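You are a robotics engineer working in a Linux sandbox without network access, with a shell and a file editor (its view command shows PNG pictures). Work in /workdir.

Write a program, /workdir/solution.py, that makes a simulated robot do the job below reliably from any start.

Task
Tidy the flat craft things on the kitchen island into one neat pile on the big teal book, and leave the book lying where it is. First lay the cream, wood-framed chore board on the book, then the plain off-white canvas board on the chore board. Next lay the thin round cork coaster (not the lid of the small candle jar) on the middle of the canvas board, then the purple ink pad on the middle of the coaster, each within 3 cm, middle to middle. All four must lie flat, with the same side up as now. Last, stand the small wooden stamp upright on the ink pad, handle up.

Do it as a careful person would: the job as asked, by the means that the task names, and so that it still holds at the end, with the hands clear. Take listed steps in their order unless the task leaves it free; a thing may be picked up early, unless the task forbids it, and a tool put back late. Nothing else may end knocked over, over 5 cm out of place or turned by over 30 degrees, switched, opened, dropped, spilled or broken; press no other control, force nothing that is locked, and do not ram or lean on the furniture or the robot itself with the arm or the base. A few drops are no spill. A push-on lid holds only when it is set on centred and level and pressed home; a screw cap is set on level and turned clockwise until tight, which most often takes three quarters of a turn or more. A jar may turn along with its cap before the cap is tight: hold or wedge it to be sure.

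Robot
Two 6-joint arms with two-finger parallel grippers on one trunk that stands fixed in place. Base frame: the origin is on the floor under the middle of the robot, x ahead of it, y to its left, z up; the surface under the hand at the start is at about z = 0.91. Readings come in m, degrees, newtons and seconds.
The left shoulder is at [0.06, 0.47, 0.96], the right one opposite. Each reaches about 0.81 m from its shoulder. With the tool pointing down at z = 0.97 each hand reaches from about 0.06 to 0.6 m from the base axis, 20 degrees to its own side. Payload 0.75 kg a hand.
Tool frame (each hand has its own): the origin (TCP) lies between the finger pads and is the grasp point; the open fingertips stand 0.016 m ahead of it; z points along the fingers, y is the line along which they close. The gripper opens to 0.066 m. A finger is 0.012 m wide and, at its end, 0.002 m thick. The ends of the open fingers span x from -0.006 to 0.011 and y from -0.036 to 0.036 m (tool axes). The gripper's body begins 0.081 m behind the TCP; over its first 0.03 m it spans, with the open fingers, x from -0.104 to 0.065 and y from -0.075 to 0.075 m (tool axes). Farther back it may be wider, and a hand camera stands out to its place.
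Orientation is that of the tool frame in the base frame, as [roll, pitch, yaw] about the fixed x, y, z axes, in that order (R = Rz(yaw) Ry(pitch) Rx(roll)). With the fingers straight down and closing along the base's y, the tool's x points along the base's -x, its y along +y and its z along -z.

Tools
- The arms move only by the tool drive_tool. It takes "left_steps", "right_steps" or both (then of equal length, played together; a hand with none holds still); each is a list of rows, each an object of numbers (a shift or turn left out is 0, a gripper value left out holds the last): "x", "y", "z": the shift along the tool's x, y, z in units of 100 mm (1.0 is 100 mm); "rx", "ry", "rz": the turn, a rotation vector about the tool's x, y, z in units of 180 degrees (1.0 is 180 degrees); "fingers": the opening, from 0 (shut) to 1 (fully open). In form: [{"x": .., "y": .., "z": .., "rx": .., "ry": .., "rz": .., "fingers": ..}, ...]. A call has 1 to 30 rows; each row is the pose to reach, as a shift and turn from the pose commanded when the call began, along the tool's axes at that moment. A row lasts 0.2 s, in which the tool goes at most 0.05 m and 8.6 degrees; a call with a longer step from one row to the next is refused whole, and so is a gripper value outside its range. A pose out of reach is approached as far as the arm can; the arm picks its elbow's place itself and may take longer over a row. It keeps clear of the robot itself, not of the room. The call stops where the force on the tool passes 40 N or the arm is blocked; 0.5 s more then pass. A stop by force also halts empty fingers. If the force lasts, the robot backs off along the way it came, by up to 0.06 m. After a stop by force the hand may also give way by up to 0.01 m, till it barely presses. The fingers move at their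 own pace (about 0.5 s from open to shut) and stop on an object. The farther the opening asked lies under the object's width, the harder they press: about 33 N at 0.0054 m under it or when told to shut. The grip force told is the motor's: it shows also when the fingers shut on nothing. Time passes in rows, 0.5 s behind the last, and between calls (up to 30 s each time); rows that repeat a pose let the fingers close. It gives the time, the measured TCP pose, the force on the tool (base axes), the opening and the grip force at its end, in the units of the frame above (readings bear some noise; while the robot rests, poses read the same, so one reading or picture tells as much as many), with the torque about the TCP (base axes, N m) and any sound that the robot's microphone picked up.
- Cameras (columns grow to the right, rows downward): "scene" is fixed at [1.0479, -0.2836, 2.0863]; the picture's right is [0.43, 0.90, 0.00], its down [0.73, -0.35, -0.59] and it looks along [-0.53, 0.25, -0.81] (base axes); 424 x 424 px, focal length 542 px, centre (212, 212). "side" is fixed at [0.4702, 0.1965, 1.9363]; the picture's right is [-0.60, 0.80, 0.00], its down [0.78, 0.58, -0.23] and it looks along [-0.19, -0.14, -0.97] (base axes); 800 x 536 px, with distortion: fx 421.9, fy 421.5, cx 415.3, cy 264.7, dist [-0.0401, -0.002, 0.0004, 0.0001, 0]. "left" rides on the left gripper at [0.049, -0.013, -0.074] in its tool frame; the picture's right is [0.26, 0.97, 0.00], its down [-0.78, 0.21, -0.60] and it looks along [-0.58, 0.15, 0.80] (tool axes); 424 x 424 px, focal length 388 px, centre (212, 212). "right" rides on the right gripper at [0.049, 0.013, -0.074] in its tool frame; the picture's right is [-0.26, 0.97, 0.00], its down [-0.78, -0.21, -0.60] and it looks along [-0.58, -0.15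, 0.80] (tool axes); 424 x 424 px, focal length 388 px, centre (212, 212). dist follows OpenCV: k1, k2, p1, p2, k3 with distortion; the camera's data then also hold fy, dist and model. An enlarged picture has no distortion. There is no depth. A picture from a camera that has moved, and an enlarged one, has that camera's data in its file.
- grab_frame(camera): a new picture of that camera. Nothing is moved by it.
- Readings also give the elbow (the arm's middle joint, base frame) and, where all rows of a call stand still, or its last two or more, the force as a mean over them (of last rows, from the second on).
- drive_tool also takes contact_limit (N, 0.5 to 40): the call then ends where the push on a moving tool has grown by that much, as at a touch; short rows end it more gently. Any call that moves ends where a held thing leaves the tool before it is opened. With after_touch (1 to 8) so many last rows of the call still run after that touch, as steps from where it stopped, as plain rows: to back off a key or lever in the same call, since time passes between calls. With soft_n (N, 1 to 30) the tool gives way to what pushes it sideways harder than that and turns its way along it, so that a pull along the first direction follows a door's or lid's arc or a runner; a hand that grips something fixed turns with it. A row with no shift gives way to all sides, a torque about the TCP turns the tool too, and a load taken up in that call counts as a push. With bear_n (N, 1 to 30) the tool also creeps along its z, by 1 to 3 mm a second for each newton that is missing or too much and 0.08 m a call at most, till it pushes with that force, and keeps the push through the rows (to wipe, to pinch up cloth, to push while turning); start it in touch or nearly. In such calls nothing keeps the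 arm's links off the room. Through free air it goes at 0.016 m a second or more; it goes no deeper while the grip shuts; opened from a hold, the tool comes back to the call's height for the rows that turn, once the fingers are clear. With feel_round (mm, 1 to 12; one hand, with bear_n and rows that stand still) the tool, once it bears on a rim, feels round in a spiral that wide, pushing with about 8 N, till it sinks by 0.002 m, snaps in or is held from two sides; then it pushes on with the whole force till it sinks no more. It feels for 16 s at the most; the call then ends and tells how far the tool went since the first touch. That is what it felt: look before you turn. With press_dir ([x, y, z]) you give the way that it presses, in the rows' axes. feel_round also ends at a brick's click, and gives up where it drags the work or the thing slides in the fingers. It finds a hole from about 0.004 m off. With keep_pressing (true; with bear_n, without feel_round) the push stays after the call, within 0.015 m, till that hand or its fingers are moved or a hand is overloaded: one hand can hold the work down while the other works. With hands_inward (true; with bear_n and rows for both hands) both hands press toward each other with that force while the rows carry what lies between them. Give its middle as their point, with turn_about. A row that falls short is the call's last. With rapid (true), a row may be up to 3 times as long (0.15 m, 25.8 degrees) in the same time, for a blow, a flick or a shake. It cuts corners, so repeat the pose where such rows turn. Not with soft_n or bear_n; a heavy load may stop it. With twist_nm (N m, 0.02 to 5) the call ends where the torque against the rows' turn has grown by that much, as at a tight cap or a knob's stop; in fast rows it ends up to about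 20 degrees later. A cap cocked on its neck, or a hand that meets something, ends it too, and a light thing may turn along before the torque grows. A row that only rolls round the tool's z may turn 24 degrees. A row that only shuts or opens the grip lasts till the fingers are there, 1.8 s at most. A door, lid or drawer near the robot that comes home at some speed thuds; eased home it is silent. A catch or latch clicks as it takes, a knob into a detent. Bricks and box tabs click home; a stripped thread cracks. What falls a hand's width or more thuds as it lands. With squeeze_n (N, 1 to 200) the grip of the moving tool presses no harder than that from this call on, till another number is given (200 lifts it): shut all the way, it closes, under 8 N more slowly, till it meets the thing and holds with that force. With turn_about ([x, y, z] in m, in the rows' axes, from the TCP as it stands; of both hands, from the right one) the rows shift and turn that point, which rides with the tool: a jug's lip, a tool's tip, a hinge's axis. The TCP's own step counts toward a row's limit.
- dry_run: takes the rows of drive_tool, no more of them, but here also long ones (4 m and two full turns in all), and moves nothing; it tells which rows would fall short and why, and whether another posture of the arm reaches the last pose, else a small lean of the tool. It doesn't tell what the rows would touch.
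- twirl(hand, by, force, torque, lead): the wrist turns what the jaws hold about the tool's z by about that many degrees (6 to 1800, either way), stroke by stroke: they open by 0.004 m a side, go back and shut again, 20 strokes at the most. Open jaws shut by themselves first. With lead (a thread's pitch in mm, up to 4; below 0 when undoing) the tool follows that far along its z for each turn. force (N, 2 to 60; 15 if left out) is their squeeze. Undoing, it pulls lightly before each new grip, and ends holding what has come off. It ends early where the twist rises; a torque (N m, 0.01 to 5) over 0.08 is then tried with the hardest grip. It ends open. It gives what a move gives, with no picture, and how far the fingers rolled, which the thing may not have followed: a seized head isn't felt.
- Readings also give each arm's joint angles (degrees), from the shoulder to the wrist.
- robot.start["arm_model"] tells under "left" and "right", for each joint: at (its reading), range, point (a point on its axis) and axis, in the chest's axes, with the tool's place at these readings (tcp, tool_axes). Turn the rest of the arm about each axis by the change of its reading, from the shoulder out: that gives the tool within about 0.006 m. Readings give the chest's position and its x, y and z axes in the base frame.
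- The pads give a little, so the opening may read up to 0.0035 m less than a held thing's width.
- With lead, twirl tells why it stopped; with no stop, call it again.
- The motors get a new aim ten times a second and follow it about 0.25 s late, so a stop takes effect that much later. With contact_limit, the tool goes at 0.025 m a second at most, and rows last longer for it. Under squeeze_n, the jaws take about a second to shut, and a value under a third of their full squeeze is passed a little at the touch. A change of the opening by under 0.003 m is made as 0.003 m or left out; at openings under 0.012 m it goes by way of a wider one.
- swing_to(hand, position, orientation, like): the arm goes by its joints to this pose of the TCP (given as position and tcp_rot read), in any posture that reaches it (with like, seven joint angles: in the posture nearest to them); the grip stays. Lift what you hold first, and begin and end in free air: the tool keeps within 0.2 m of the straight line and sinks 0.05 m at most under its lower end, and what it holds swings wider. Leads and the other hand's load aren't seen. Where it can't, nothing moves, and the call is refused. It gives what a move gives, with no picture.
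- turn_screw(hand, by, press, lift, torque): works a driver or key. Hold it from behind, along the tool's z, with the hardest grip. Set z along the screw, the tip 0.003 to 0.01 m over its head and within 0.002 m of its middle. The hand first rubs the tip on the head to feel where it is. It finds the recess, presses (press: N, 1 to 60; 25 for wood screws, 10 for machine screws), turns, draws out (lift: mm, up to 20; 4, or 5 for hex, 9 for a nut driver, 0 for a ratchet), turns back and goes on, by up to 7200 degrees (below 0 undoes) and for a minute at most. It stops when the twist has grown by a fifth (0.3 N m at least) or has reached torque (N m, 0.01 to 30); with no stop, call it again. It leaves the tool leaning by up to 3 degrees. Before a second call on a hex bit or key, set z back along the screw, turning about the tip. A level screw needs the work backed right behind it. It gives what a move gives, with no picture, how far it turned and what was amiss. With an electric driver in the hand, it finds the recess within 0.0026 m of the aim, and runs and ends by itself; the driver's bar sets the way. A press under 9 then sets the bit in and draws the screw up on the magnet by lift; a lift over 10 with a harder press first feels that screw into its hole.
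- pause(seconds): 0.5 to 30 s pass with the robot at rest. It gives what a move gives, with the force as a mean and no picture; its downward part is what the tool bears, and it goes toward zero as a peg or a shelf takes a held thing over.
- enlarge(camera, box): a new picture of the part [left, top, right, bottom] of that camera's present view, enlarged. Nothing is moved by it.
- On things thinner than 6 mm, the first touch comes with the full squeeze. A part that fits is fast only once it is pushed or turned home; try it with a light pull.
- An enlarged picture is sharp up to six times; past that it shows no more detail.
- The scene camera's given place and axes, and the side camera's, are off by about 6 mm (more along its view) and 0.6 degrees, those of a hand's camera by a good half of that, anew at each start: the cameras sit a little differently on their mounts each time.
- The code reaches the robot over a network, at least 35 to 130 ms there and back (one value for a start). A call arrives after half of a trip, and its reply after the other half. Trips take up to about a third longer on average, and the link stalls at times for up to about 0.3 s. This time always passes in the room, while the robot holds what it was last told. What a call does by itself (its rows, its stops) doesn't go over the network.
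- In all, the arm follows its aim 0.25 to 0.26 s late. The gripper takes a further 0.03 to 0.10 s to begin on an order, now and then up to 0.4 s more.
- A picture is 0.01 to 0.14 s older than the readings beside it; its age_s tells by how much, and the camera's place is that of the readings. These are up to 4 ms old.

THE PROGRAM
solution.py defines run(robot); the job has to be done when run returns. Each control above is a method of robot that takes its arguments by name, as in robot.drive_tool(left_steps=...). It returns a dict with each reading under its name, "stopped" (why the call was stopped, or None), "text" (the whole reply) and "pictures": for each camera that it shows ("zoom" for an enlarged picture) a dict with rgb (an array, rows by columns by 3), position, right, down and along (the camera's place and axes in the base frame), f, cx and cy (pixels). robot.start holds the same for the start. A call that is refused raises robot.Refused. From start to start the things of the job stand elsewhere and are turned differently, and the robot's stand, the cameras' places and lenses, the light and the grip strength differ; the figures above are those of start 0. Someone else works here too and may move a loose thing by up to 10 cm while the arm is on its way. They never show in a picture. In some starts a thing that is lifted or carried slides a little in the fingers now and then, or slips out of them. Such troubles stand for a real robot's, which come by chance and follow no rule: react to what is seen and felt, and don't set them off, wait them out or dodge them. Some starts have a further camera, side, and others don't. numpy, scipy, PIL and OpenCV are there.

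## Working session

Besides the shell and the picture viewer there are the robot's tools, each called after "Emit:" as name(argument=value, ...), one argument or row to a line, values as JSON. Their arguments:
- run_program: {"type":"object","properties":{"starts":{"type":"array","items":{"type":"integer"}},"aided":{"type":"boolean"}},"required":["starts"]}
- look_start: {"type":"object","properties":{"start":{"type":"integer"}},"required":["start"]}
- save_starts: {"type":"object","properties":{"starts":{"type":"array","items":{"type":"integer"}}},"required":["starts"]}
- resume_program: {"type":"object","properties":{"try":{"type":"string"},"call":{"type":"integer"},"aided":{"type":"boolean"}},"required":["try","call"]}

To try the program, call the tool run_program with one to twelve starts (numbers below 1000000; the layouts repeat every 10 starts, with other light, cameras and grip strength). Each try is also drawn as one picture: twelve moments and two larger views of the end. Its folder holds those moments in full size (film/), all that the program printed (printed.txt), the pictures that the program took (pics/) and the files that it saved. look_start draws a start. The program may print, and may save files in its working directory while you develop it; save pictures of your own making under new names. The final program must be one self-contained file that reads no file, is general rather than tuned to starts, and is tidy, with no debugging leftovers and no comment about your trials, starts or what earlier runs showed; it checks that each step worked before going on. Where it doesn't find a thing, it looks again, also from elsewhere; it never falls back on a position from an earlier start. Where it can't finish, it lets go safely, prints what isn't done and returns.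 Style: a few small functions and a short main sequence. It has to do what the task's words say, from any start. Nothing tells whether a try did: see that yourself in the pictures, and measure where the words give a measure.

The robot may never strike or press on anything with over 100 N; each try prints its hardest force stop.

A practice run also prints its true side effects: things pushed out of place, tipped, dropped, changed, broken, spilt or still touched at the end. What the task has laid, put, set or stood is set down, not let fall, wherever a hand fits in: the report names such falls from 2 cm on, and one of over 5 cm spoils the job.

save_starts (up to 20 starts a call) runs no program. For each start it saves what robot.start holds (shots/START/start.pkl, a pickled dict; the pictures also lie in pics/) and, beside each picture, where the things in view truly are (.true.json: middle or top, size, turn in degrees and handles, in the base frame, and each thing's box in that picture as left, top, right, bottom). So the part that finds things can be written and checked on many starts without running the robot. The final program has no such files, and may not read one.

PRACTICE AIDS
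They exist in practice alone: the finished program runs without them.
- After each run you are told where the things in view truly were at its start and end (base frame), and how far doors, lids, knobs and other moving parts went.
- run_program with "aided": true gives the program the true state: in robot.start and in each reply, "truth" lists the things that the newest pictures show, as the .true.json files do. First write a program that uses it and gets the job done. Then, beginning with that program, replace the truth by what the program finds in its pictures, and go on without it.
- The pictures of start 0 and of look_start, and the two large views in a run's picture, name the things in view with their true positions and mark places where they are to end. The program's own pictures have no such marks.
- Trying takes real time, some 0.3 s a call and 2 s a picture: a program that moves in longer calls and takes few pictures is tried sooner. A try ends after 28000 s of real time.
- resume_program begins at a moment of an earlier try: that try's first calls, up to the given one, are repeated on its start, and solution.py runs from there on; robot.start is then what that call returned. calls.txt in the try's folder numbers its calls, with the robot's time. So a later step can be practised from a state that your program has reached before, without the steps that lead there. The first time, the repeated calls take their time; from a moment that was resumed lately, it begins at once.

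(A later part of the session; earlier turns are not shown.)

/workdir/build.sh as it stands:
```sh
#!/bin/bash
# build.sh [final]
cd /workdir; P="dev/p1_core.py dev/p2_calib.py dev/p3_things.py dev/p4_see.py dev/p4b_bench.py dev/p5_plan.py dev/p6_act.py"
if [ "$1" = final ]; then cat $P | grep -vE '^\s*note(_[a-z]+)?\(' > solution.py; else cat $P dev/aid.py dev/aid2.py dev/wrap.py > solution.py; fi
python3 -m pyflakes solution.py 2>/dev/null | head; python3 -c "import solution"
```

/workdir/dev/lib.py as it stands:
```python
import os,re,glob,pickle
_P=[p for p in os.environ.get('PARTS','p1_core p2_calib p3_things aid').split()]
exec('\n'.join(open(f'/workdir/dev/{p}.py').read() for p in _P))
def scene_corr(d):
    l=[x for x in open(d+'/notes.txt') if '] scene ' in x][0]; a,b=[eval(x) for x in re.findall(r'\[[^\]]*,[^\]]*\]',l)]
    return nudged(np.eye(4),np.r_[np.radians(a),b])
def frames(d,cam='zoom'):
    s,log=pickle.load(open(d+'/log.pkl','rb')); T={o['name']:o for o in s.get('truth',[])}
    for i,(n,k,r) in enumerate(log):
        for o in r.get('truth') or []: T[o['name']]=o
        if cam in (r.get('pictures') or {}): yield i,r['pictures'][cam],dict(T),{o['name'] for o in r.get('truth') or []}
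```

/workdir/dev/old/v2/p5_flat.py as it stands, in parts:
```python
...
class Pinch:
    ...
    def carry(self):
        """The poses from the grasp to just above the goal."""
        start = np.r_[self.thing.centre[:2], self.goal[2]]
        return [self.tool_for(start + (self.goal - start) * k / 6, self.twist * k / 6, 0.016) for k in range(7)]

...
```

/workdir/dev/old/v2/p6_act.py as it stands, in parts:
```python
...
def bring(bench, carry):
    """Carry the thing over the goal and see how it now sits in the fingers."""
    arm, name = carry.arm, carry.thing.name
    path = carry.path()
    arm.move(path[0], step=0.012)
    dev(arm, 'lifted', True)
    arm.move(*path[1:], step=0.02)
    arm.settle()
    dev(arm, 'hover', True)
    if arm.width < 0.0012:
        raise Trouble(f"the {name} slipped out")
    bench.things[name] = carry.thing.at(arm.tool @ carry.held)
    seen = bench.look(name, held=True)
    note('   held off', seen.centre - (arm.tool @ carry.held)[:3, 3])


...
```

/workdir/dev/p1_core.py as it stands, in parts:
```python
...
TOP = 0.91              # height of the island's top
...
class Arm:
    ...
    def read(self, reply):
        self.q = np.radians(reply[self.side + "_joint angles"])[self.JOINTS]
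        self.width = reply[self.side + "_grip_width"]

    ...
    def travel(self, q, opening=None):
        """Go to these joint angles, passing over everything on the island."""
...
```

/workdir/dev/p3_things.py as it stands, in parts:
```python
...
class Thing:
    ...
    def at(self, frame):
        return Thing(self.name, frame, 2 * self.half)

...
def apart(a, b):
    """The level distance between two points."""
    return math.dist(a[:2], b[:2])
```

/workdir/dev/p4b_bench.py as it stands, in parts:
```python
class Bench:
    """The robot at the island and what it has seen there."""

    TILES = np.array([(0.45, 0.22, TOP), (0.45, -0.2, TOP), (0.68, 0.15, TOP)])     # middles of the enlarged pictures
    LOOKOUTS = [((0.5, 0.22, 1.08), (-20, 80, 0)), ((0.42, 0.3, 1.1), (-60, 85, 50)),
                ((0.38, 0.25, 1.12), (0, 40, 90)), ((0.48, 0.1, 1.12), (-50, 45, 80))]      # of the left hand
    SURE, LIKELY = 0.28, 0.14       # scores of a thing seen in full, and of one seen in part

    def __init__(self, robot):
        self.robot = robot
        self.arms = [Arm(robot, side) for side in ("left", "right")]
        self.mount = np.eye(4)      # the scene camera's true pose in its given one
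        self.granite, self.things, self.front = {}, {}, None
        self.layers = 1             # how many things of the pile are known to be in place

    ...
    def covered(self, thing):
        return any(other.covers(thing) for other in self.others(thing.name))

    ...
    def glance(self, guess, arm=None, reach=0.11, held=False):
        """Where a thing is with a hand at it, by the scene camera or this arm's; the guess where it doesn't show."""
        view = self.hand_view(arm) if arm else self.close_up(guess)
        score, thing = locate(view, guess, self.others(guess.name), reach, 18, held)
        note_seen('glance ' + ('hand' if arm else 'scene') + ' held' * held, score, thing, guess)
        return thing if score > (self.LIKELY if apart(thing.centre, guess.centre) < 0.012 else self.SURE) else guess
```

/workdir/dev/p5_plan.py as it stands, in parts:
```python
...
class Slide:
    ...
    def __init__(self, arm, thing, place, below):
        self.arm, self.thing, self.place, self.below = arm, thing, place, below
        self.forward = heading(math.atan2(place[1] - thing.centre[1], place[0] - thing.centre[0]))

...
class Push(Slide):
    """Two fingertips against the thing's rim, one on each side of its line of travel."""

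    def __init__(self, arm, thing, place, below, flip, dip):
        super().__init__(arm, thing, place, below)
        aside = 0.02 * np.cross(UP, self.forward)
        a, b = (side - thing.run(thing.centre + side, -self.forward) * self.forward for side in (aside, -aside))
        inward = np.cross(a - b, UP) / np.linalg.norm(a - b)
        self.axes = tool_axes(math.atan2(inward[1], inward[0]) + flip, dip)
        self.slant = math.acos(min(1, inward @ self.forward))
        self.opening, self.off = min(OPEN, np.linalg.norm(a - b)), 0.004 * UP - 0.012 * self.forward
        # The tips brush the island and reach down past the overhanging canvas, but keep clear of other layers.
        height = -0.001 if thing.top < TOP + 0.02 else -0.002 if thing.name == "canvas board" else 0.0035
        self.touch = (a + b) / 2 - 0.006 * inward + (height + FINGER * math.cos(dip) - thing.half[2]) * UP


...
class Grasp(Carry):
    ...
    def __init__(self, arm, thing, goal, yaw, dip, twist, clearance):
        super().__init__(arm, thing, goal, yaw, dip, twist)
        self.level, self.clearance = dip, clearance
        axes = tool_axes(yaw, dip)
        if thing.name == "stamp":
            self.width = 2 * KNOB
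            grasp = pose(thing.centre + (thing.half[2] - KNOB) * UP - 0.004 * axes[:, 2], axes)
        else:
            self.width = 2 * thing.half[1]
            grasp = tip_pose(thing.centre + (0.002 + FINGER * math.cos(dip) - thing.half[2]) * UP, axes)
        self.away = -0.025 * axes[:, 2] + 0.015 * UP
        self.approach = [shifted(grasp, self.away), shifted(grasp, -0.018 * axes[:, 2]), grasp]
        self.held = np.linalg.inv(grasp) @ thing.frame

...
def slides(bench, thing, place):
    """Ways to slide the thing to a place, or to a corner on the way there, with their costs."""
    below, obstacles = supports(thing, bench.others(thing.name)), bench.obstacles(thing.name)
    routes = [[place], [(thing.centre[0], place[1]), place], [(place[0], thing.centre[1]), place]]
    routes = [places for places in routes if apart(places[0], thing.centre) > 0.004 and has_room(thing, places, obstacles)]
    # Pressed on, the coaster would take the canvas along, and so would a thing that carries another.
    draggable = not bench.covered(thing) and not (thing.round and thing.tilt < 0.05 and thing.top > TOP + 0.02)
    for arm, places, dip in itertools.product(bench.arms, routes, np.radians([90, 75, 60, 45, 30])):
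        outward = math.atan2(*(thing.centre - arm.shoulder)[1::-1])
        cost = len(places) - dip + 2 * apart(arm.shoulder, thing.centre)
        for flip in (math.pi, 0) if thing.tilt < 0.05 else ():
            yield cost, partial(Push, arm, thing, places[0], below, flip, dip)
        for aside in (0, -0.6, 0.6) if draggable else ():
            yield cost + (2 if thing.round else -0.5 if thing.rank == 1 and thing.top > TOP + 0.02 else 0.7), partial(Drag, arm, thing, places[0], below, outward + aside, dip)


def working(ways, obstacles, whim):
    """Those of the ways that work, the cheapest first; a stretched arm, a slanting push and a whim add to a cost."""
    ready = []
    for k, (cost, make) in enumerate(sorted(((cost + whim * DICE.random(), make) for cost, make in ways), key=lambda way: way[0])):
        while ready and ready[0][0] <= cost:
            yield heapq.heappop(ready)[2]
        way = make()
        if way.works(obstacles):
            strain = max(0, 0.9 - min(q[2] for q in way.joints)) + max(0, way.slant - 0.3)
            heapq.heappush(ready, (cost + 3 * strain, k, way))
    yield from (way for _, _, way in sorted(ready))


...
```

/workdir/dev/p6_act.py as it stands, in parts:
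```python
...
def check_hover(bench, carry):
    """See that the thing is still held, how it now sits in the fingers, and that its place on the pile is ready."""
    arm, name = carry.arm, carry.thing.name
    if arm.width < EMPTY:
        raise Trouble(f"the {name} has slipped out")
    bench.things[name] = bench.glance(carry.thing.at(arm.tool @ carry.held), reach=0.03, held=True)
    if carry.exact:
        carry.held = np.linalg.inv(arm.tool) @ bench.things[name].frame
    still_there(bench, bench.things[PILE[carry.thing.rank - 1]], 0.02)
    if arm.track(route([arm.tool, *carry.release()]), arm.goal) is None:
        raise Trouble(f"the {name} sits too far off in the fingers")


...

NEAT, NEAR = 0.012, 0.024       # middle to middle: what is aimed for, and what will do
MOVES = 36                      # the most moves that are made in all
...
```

View /tmp/s.png

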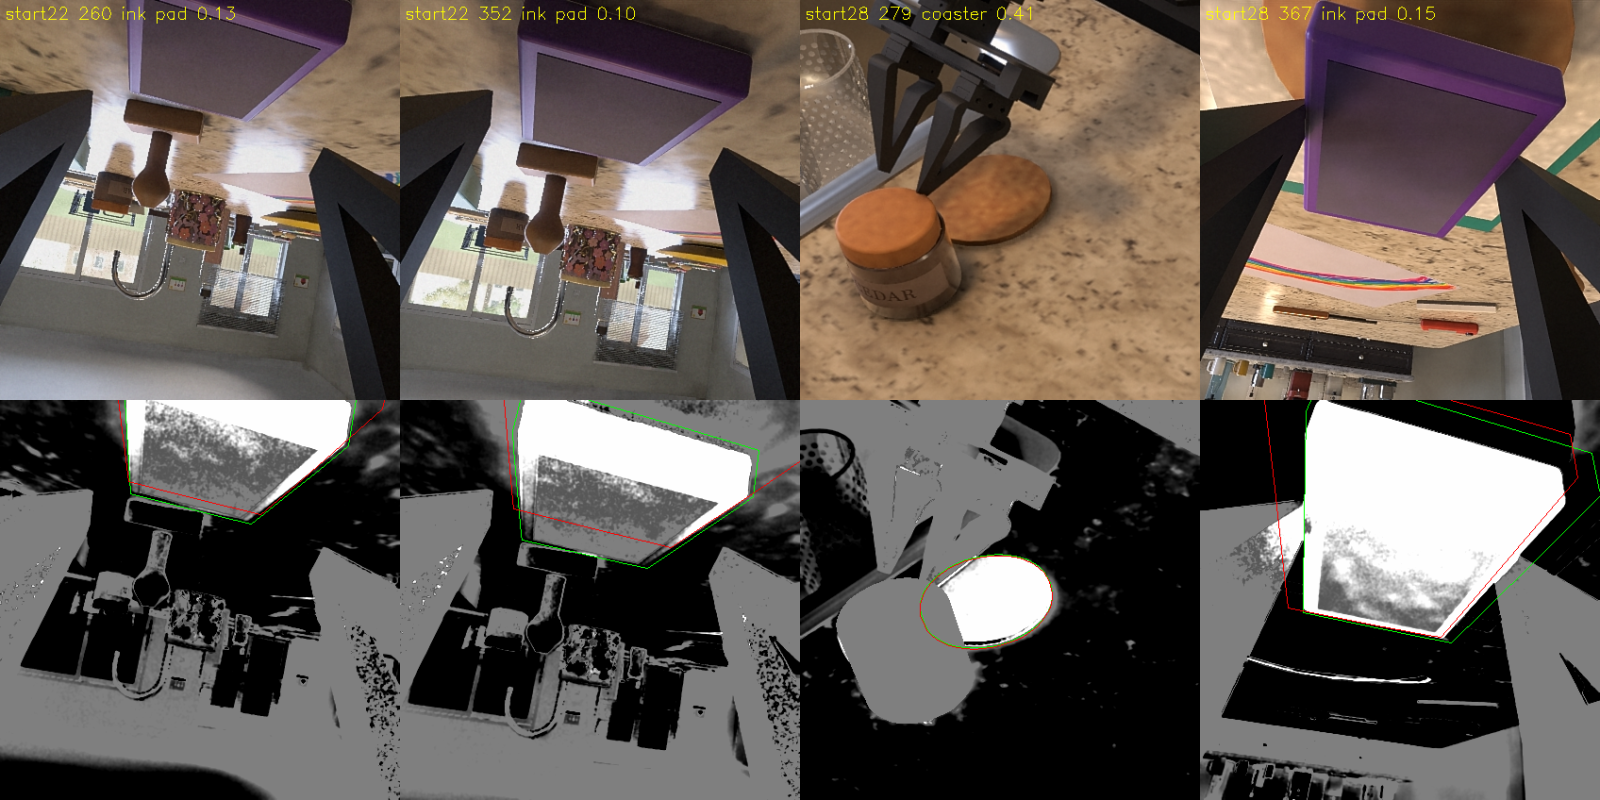

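```bash
cd /workdir; python3 dev/seen.py 015_start21 113 123 128 && python3 dev/t_re.py runs/014_start2[3567] runs/014_start3[048] 2>&1 | cut -c1-230
```

```text
('book', 'check', False)                         15 score [69. 70. 72.] false 0 mean [-0.3  1.8  0.  -0.9] sd [3.6 1.9 0.  0.3] []
('book', 'check', True)                          68 score [36. 52. 64.] false 0 mean [ 0.4  0.1  0.  -0.8] sd [4.1 3.1 0.  0.6] [('38', 109, 0.58, [12.0, 4.0, 0.0, -1.0]), ('38', 208, 0.44, [12.0, 5.0, 0.0, -1.0])]
('book', 'glance scene', True)                   7 score [53. 53. 56.] false 0 mean [ 2.5  0.8  0.  -0.3] sd [3.  2.5 0.  0.9] [('38', 85, 0.54, [12.0, 5.0, 0.0, -2.0])]
('candle', 'check', False)                       76 score [31. 31. 50.] false 0 mean [2.8 3.5 0.  0. ] sd [4.2 2.9 0.  0. ] []
('canvas board', 'check', False)                 54 score [40. 54. 70.] false 0 mean [-0.3  0.2  0.   0.2] sd [3.5 1.9 0.  0.5] []
('canvas board', 'check', True)                  22 score [38. 40. 62.] false 0 mean [1.  0.1 0.  0.1] sd [2.7 2.2 0.  0.7] []
('canvas board', 'glance scene', False)          58 score [37. 44. 61.] false 0 mean [-0.4 -0.1  0.   0.2] sd [3.3 2.1 0.  0.5] []
('canvas board', 'glance scene', True)           7 score [41. 43. 55.] false 0 mean [-1.1  0.3  0.   0.4] sd [3.4 1.9 0.  0.9] []
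('canvas board', 'glance scene held', False)     7 score [58. 58. 62.] false 0 mean [0.1 0.6 1.  0. ] sd [1.7 2.2 1.9 0.7] []
('chore board', 'check', False)                  48 score [26. 26. 46.] false 0 mean [-1.9 -0.3  0.   0.3] sd [3.5 1.7 0.  0.7] []
('chore board', 'check', True)                   43 score [0. 0. 0.] false 0 mean [-2.  -1.6  0.   0.2] sd [5.4 3.1 0.  1.9] []
('chore board', 'glance scene', False)           77 score [31. 35. 54.] false 0 mean [-1.6  0.3  0.   0. ] sd [2.7 2.1 0.  0.6] []
('chore board', 'glance scene', True)            7 score [21. 22. 26.] false 0 mean [-2.6 -0.4  0.   0.1] sd [2.9 1.8 0.  0.6] []
('chore board', 'glance scene held', False)      7 score [41. 52. 60.] false 0 mean [-0.8  1.4  1.1 -0.1] sd [2.9 1.6 1.8 1.1] []
('coaster', 'check', False)                      62 score [56. 59. 72.] false 0 mean [ 0.4  1.2 -0.2  0. ] sd [4.3 2.2 0.6 0. ] []
('coaster', 'check', True)                       14 score [25. 26. 31.] false 0 mean [-1.4  0.8  0.   0. ] sd [2.9 1.9 0.  0. ] []
('coaster', 'glance scene', False)               35 score [31. 55. 73.] false 0 mean [-0.   0.7 -0.1  0. ] sd [4.2 2.  0.5 0. ] []
('coaster', 'glance scene', True)                7 score [37. 38. 40.] false 0 mean [-1.6  0.9  0.   0. ] sd [3. 2. 0. 0.] []
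('coaster', 'glance scene held', False)          7 score [63. 64. 66.] false 0 mean [1.4 1.4 1.1 0. ] sd [3.7 1.7 1.2 0. ] []
('ink pad', 'check', False)                      69 score [52. 70. 81.] false 0 mean [-0.   0.8  0.   0.1] sd [2.9 2.2 0.  0.6] []
('ink pad', 'check', True)                       7 score [36. 38. 45.] false 0 mean [-1.9 -0.4  0.   0.1] sd [3.  2.3 0.  1.1] []
('ink pad', 'glance scene', False)               15 score [45. 58. 72.] false 0 mean [-0.8  0.9  0.   0.2] sd [3.5 2.  0.  1.1] []
('ink pad', 'glance scene', True)                7 score [46. 47. 48.] false 0 mean [-1.9 -0.3  0.   0.1] sd [2.6 2.  0.  0.8] []
('ink pad', 'glance scene held', False)          7 score [44. 46. 55.] false 0 mean [0.2 1.2 1.2 0. ] sd [3.6 0.9 1.4 0.9] []
('stamp', 'check', False)                        76 score [29. 70. 74.] false 1 mean [-0.1  1.7  0.   2. ] sd [2.8 2.1 0.  4.2] [('27', 369, 0.29, [-13.0, 4.0, 0.0, 10.0])]
('stamp', 'glance scene', False)                 14 score [62. 68. 72.] false 0 mean [-0.1  1.8  0.   1.8] sd [2.9 1.7 0.  3. ] []
('stamp', 'glance scene held', False)            7 score [19. 31. 42.] false 0 mean [-1.1 -1.2 -0.1  2. ] sd [3.7 3.  2.  6.2] [('23', 346, 0.19, [-12.0, -3.0, -4.0, 4.0])]
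```

View /tmp/s.png

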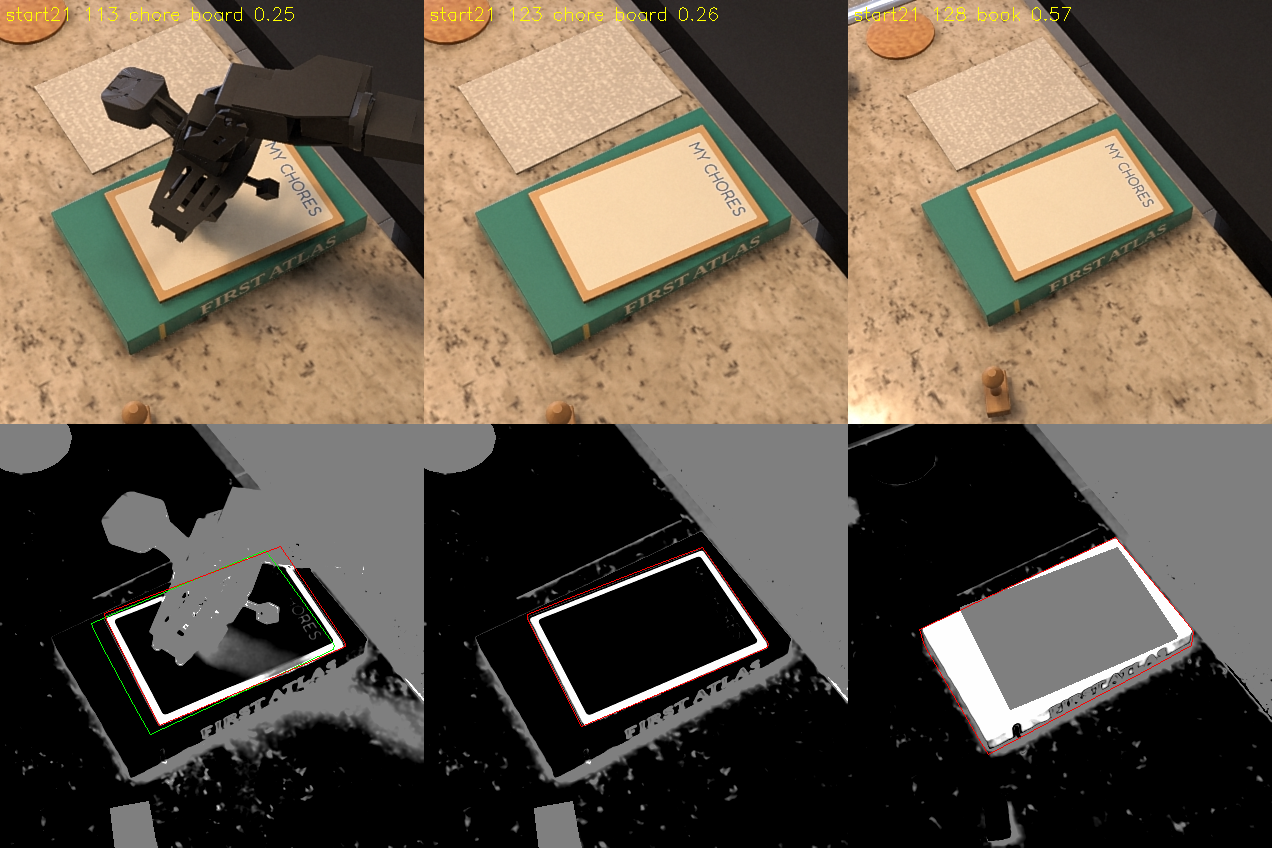

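```bash
cd /workdir; tail -22 runs/014_start27/notes.txt | cut -c1-160; python3 dev/seen.py 014_start27 369 014_start23 346 014_start38 109 014_start30 $(grep "check stamp" runs/014_start30/notes.txt | tail -1 | sed 's/\].*//;s/\[//')
```

```text
[335] STATE stamp [0.238, 0.199, -0.056] 56
[335] CARRY stamp left [-17.0, 0.0, 45.0] 0.016 cpu 25
[340]       glance scene stamp 0.7 [0.703, 0.272, 0.939] -35  vs guess [0, 0, 0] -1 vs truth [-2, 0, 0] 5 tilt 0
[343]       glance scene stamp 0.68 [0.703, 0.272, 0.939] -35  vs guess [0, 0, 0] -1 vs truth [-2, 0, 0] 5 tilt 0
[344]       glance hand stamp 0.49 [0.699, 0.273, 0.939] -33  vs guess [-4, 1, 0] 1 vs truth [-6, 1, 0] 7 tilt 0
[348]    at grasp tip [0.7117, 0.2684, 0.9498] miss [0.0006, -0.0008, 0.0008] F [6.5, -2.8, 6.9] w 0.066
[349]    gripped  tip [0.7115, 0.268, 0.9498] miss [0.0005, -0.0012, 0.0008] F [2.4, -1.1, 5.6] w 0.0203
[350]    lifted   tip [0.712, 0.2692, 1.014] miss [0.0003, 0.0002, -0.0077] F [-4.0, 1.9, -9.8] w 0.0203
[355]    hover    tip [0.4731, 0.0712, 1.0207] miss [-0.0008, 0.0009, -0.001] F [-0.5, 3.1, -6.6] w 0.0203
[356]       glance scene held stamp 0.46 [0.463, 0.073, 1.01] -34  vs guess [-1, -1, 0] 0 vs truth [-3, -1, 2] 5 tilt 1
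[357]       glance scene ink pad 0.56 [0.464, 0.073, 0.96] -90  vs guess [-1, 0, 0] 0 vs truth [-5, -1, 0] 0 tilt 0
[361]    landed   tip [0.476, 0.0728, 1.0072] miss [0.0011, 0.0015, 0.0014] F [-5.0, 7.9, 3.6] w 0.0203
[365]    away     tip [0.4574, 0.0738, 1.0377] miss [-0.0006, -0.0026, -0.0007] F [0.6, 1.3, -10.3] w 0.066
[368]       check candle 0.6 [0.627, -0.266, 0.944] 0  vs truth [-3, -1, 0] 0 tilt 0
[369]       check stamp 0.31 [0.466, 0.076, 0.995] -29  vs truth [-4, -1, 0] 10 tilt 0
[370]       check ink pad 0.55 [0.463, 0.073, 0.96] -90  vs truth [-6, -1, 0] -1 tilt 0
[371]       check coaster 0.32 [0.463, 0.075, 0.951] 0  vs truth [-5, 0, 0] 0 tilt 0
[372]       check canvas board 0.65 [0.465, 0.076, 0.946] 0  vs truth [-3, 0, 0] 0 tilt 0
[373]       check chore board 0.0 [0.46, 0.08, 0.941] -2  vs truth [-9, 1, 0] -1 tilt 0
[374]       check book 0.64 [0.459, 0.08, 0.924] 0  vs truth [-6, 0, 0] -1 tilt 90
[374] PRINT The pile stands.
[374] real 1073 cpu 27
```

View /tmp/s.png

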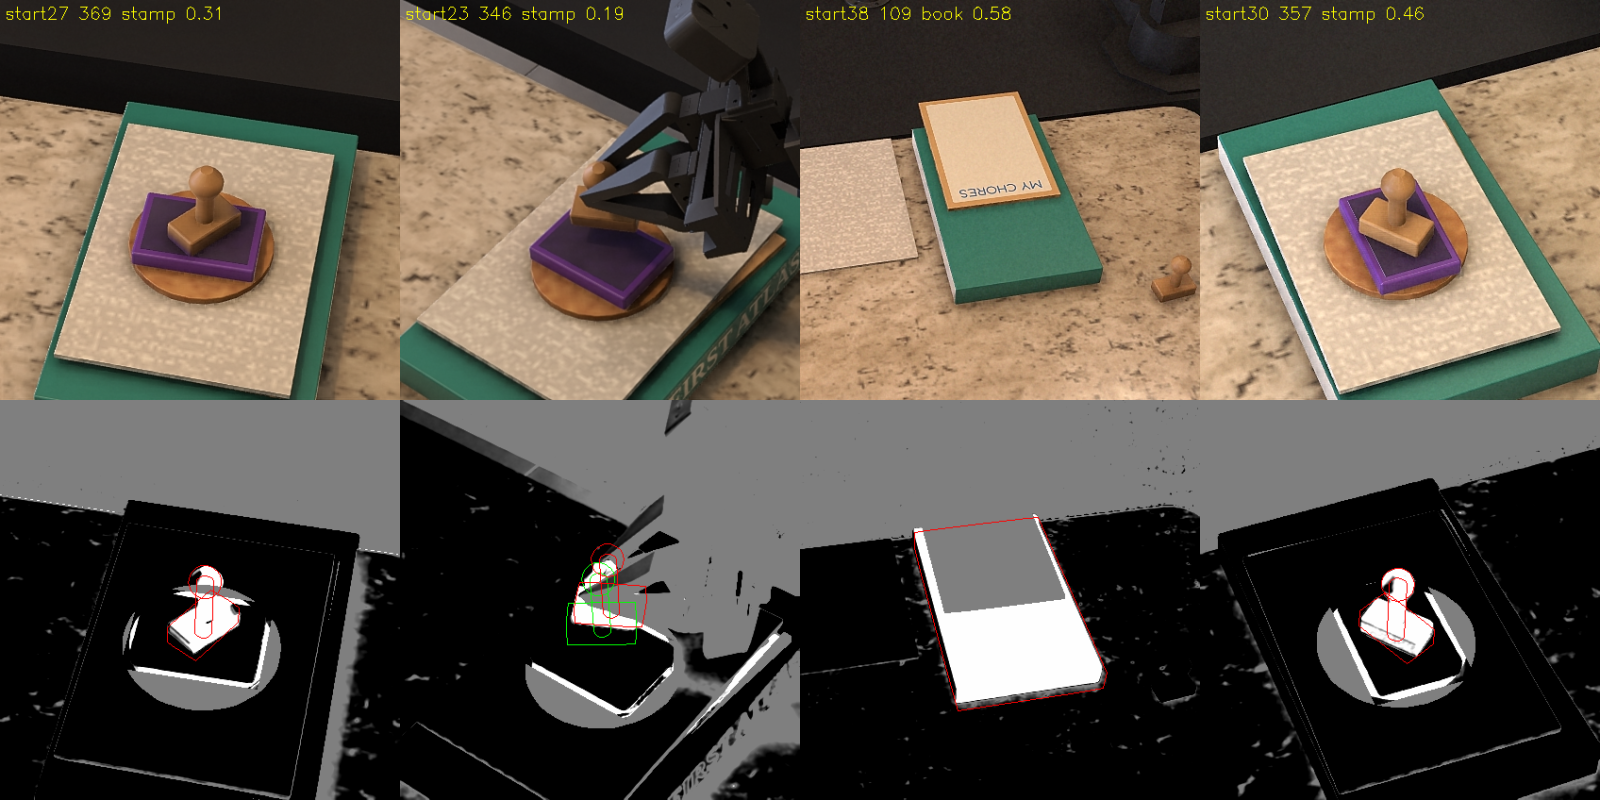

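```bash
cd /workdir; python3 - <<'P'
def sub(path, old, new, count=1):
    s=open(path).read()
    assert s.count(old)>=1, (path, old)
    open(path,'w').write(s.replace(old,new,count))
sub('dev/p4b_bench.py','SURE, LIKELY = 0.28, 0.14 ','SURE, LIKELY = 0.2, 0.12  ')
P
for s in 23 25 26 27 29 30 34 38; do echo == $s; grep "STATE\|PRINT\|SOUND\|STOPPED" runs/014_start$s/notes.txt | cut -c1-100 | sed 's/ STATE//; s/ board//' | tr '\n' ';'; echo; done; grep -h "glance hand\|gripped" runs/014_start*/notes.txt | grep -A1 "hand ink" | cut -c1-150
```

```text
== 23
[51] chore [-0.06, 0.231, -0.028] -17;[72] chore [-0.0814, 0.1952, -0.028] -15;[92] chore [-0.0938, 0.1965, -0.028] -14;[127] chore [-0.0792, 0.001, 0.0] -1;[146] canvas [-0.021, -0.176, -0.034] 4;[165] canvas [-0.092, -0.1776, -0.034] 4;[201] canvas [-0.0691, -0.0023, 0.0] 5;[220] coaster [-0.088, -0.365, -0.038] 0;[239] coaster [-0.1403, -0.148, -0.038] 0;[277] ink pad [0.109, 0.21, -0.044] 76;[319] stamp [0.225, 0.061, -0.056] 51;[366] PRINT The pile stands.;
== 25
[51] chore [-0.064, 0.234, -0.028] 73;[72] chore [-0.0983, 0.2191, -0.028] 73;[107] chore [-0.0879, 0.001, 0.0] 0;[127] chore [-0.047, -0.0, 0.0] 0;[147] canvas [-0.018, -0.207, -0.034] -6;[167] canvas [-0.0954, -0.1856, -0.034] -7;[206] canvas [-0.0751, 0.003, 0.0] 0;[228] coaster [-0.113, -0.371, -0.038] 1;[248] coaster [-0.148, -0.1503, -0.038] 1;[293] ink pad [0.113, 0.241, -0.044] -43;[328] stamp [0.222, 0.114, -0.056] -86;[373] PRINT The pile stands.;
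== 26
[51] chore [-0.033, 0.234, -0.028] -19;[75] chore [-0.0813, 0.2037, -0.028] -19;[112] chore [-0.0857, 0.001, 0.0] 0;[132] canvas [-0.045, -0.202, -0.034] -1;[151] canvas [-0.0955, -0.1848, -0.034] 1;[187] canvas [-0.0706, 0.002, 0.0] -1;[209] coaster [0.031, -0.409, -0.038] -2;[228] coaster [-0.1391, -0.156, -0.038] -2;[262] ink pad [0.197, 0.225, -0.044] 18;[293] stamp [0.179, 0.035, -0.056] 24;[332] PRINT The pile stands.;
== 27
[51] chore [-0.045, 0.239, -0.028] 38;[72] chore [-0.0902, 0.2157, -0.028] 38;[114] chore [-0.0902, -0.004, 0.0] -2;[135] chore [0.012, -0.003, 0.0] -1;[159] canvas [-0.052, -0.205, -0.034] -11;[180] canvas [-0.0934, -0.1962, -0.034] -11;[219] canvas [-0.0779, 0.003, 0.0] 1;[238] coaster [-0.052, -0.379, -0.038] 0;[259] coaster [-0.1434, -0.144, -0.038] 0;[296] ink pad [0.144, 0.212, -0.044] -51;[335] stamp [0.238, 0.199, -0.056] 56;[374] PRINT The pile stands.;
== 29
[51] chore [-0.007, 0.232, -0.028] -15;[72] chore [-0.0816, 0.2002, -0.028] -16;[105] chore [-0.0776, 0.0013, 0.0] -1;[126] canvas [-0.026, -0.214, -0.034] -83;[146] canvas [-0.1218, -0.2096, -0.034] -83;[181] canvas [-0.0018, -0.0392, 0.0] 8;[201] coaster [0.03, -0.381, -0.038] 0;[221] coaster [-0.136, -0.1503, -0.038] 0;[262] ink pad [0.249, 0.211, -0.044] 25;[302] stamp [0.209, 0.086, -0.056] 43;[343] PRINT The pile stands.;
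== 30
[51] chore [-0.074, 0.169, -0.028] -1;[70] chore [-0.0933, 0.1717, -0.028] -2;[104] chore [-0.0813, -0.001, 0.0] -2;[132] canvas [-0.029, -0.208, -0.034] -16;[161] canvas [-0.0855, -0.1958, -0.034] -16;[195] canvas [-0.0748, -0.0, 0.0] 2;[214] coaster [-0.094, -0.389, -0.038] 0;[234] coaster [-0.1464, -0.143, -0.038] 0;[272] ink pad [0.189, 0.221, -0.044] -24;[281] PRINT Looking again: the ink pad has moved.;[290] ink pad [0.246, 0.25, -0.044] -22;[327] stamp [0.192, 0.05, -0.056] 44;[362] PRINT The pile stands.;
== 34
[51] chore [-0.08, 0.231, -0.028] 64;[73] chore [-0.1108, 0.2256, -0.028] 64;[111] chore [-0.0752, -0.0033, 0.0] 0;[132] canvas [-0.045, -0.219, -0.034] 21;[135] PRINT Looking again: the canvas has moved.;[144] canvas [0.021, -0.2, -0.034] 21;[167] canvas [-0.1125, -0.2083, -0.034] 21;[211] canvas [-0.0733, -0.0013, 0.0] 1;[231] coaster [-0.049, -0.389, -0.038] -3;[250] coaster [-0.1551, -0.1483, -0.038] -3;[290] ink pad [0.202, 0.215, -0.044] -12;[331] stamp [0.106, 0.21, -0.056] 67;[366] PRINT The pile stands.;
== 38
[51] chore [0.003, 0.221, -0.028] 61;[71] chore [-0.0986, 0.2444, -0.028] 62;[109] chore [-0.0888, 0.001, 0.0] -1;[130] canvas [-0.052, -0.184, -0.034] 2;[149] chore [0.011, -0.005, 0.0] -2;[172] canvas [-0.096, -0.179, -0.034] 1;[208] canvas [-0.071, 0.001, 0.0] 1;[228] coaster [-0.005, -0.39, -0.038] 0;[247] coaster [-0.143, -0.145, -0.038] 0;[288] ink pad [0.201, 0.247, -0.044] -83;[333] stamp [0.157, 0.16, -0.056] -78;[372] PRINT The pile stands.;
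[289]       glance hand ink pad 0.48 [0.579, 0.237, 0.916] -90  vs guess [-1, 2, 0] -1 vs truth [0, 4, 0] -1 tilt 0
[295]    gripped  tip [0.5783, 0.2357, 0.9149] miss [-0.0007, 0.0007, -0.0026] F [19.3, -5.1, -0.1] w 0.0549
--
[301]       glance hand ink pad 0.65 [0.537, 0.312, 0.916] -14  vs guess [-2, -1, 0] -1 vs truth [0, -4, 0] -1 tilt 0
[307]    gripped  tip [0.5399, 0.3112, 0.9176] miss [0.0011, -0.0004, 0.0009] F [-14.1, 5.8, -0.2] w 0.0551
--
[270]       glance hand ink pad 0.55 [0.607, 0.363, 0.916] 17  vs guess [-5, -1, 0] -1 vs truth [-8, -2, 0] -1 tilt 0
[274]    gripped  tip [0.6124, 0.3655, 0.9163] miss [0.0006, 0.001, -0.0003] F [-13.1, 4.5, 0.1] w 0.055
--
[307]       glance hand ink pad 0.58 [0.606, 0.288, 0.916] -52  vs guess [-3, 1, 0] -1 vs truth [-5, 1, 0] -2 tilt 0
[310]    gripped  tip [0.608, 0.2857, 0.9167] miss [0.0003, -0.0002, 0.0] F [-18.2, 4.8, -0.5] w 0.055
--
[270]       glance hand ink pad 0.35 [0.664, 0.234, 0.916] 25  vs guess [1, -1, 0] 0 vs truth [2, -8, 0] -1 tilt 0
[278]    gripped  tip [0.6644, 0.2348, 0.9213] miss [0.0008, 0.001, 0.0009] F [-1.3, -0.4, 4.0] w 0.0549
--
[298]       glance hand ink pad 0.52 [0.679, 0.323, 0.916] 7  vs guess [2, 1, 0] -1 vs truth [-3, 3, 0] 0 tilt 0
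[303]    gripped  tip [0.6781, 0.3233, 0.9182] miss [0.0012, 0.0006, -0.0002] F [-6.8, 1.3, 2.5] w 0.0549
--
[300]       glance hand ink pad 0.68 [0.625, 0.292, 0.916] 33  vs guess [0, 0, 0] 0 vs truth [1, 4, 0] 0 tilt 0
[305]    gripped  tip [0.6261, 0.2927, 0.9154] miss [0.001, 0.0006, -0.0004] F [10.6, -4.7, -0.8] w 0.055
--
[301]       glance hand ink pad 0.51 [0.618, 0.334, 0.916] -36  vs guess [-6, 2, 0] 2 vs truth [-1, 5, 0] 2 tilt 0
[308]    gripped  tip [0.6235, 0.3294, 0.9175] miss [0.0007, -0.0009, 0.0008] F [1.7, 1.2, 5.8] w 0.0548
```

```bash
cd /workdir; python3 - <<'P'
def sub(path, old, new, count=1):
    s=open(path).read()
    assert s.count(old)>=1, (path, old)
    open(path,'w').write(s.replace(old,new,count))
p='dev/p5_plan.py'
sub(p,'''    def __init__(self, arm, thing, place, below, flip, dip):
''','''    def __init__(self, arm, thing, place, below, flip, dip, height):
''')
sub(p,'''        # The tips brush the island and reach down past the overhanging canvas, but keep clear of other layers.
        height = -0.001 if thing.top < TOP + 0.02 else -0.002 if thing.name == "canvas board" else 0.0035
''','')
sub(p,'''"""Two fingertips against the thing's rim, one on each side of its line of travel."""''','''"""Two fingertips against the thing's rim, one on each side of its line of travel, so high over its underside."""''')
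s=open(p).read()
a=s.index('    # Pressed on, the coaster would'); b=s.index('def working(')
s=s[:a]+'''    # Pushing tips brush the island, reach down past the overhanging canvas, and keep just clear of any other layer.
    # A dragged thing takes along what it lies on, unless that is the island or the heavy book.
    if thing.top < TOP + 0.02:
        heights, drag_cost = [-0.001], 2 if thing.round else 0.7
    else:
        heights = [-0.002] if thing.name == "canvas board" else [0.0025, 0.001]
        drag_cost = -0.5 if thing.name == "chore board" else 2
    for arm, places, dip in itertools.product(bench.arms, routes, np.radians([90, 75, 60, 45, 30])):
        outward = math.atan2(*(thing.centre - arm.shoulder)[1::-1])
        cost = len(places) - dip + 2 * apart(arm.shoulder, thing.centre)
        for flip, height in itertools.product((math.pi, 0), heights) if thing.tilt < 0.05 else ():
            yield cost + 100 * (heights[0] - height), partial(Push, arm, thing, places[0], below, flip, dip, height)
        for aside in () if bench.covered(thing) else (0, -0.6, 0.6):
            yield cost + drag_cost, partial(Drag, arm, thing, places[0], below, outward + aside, dip)


'''+s[b:]
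s=s.replace('''        self.level, self.clearance = dip, clearance
''','''        self.level, self.clearance, self.exact = dip, clearance, thing.name != "stamp"
''')
open(p,'w').write(s)
p='dev/p6_act.py'
sub(p,'''    bench.things[name] = bench.glance(carry.thing.at(arm.tool @ carry.held), reach=0.03, held=True)
    if carry.exact:
''','''    bench.things[name] = carry.thing.at(arm.tool @ carry.held)
    if carry.exact:
        bench.things[name] = bench.glance(bench.things[name], reach=0.03, held=True)
''')
sub(p,'NEAT, NEAR = 0.012, 0.024','NEAT, NEAR = 0.014, 0.024')
P
./build.sh; python3 dev/t_plan.py | grep -c NONE
```

```text
0
```

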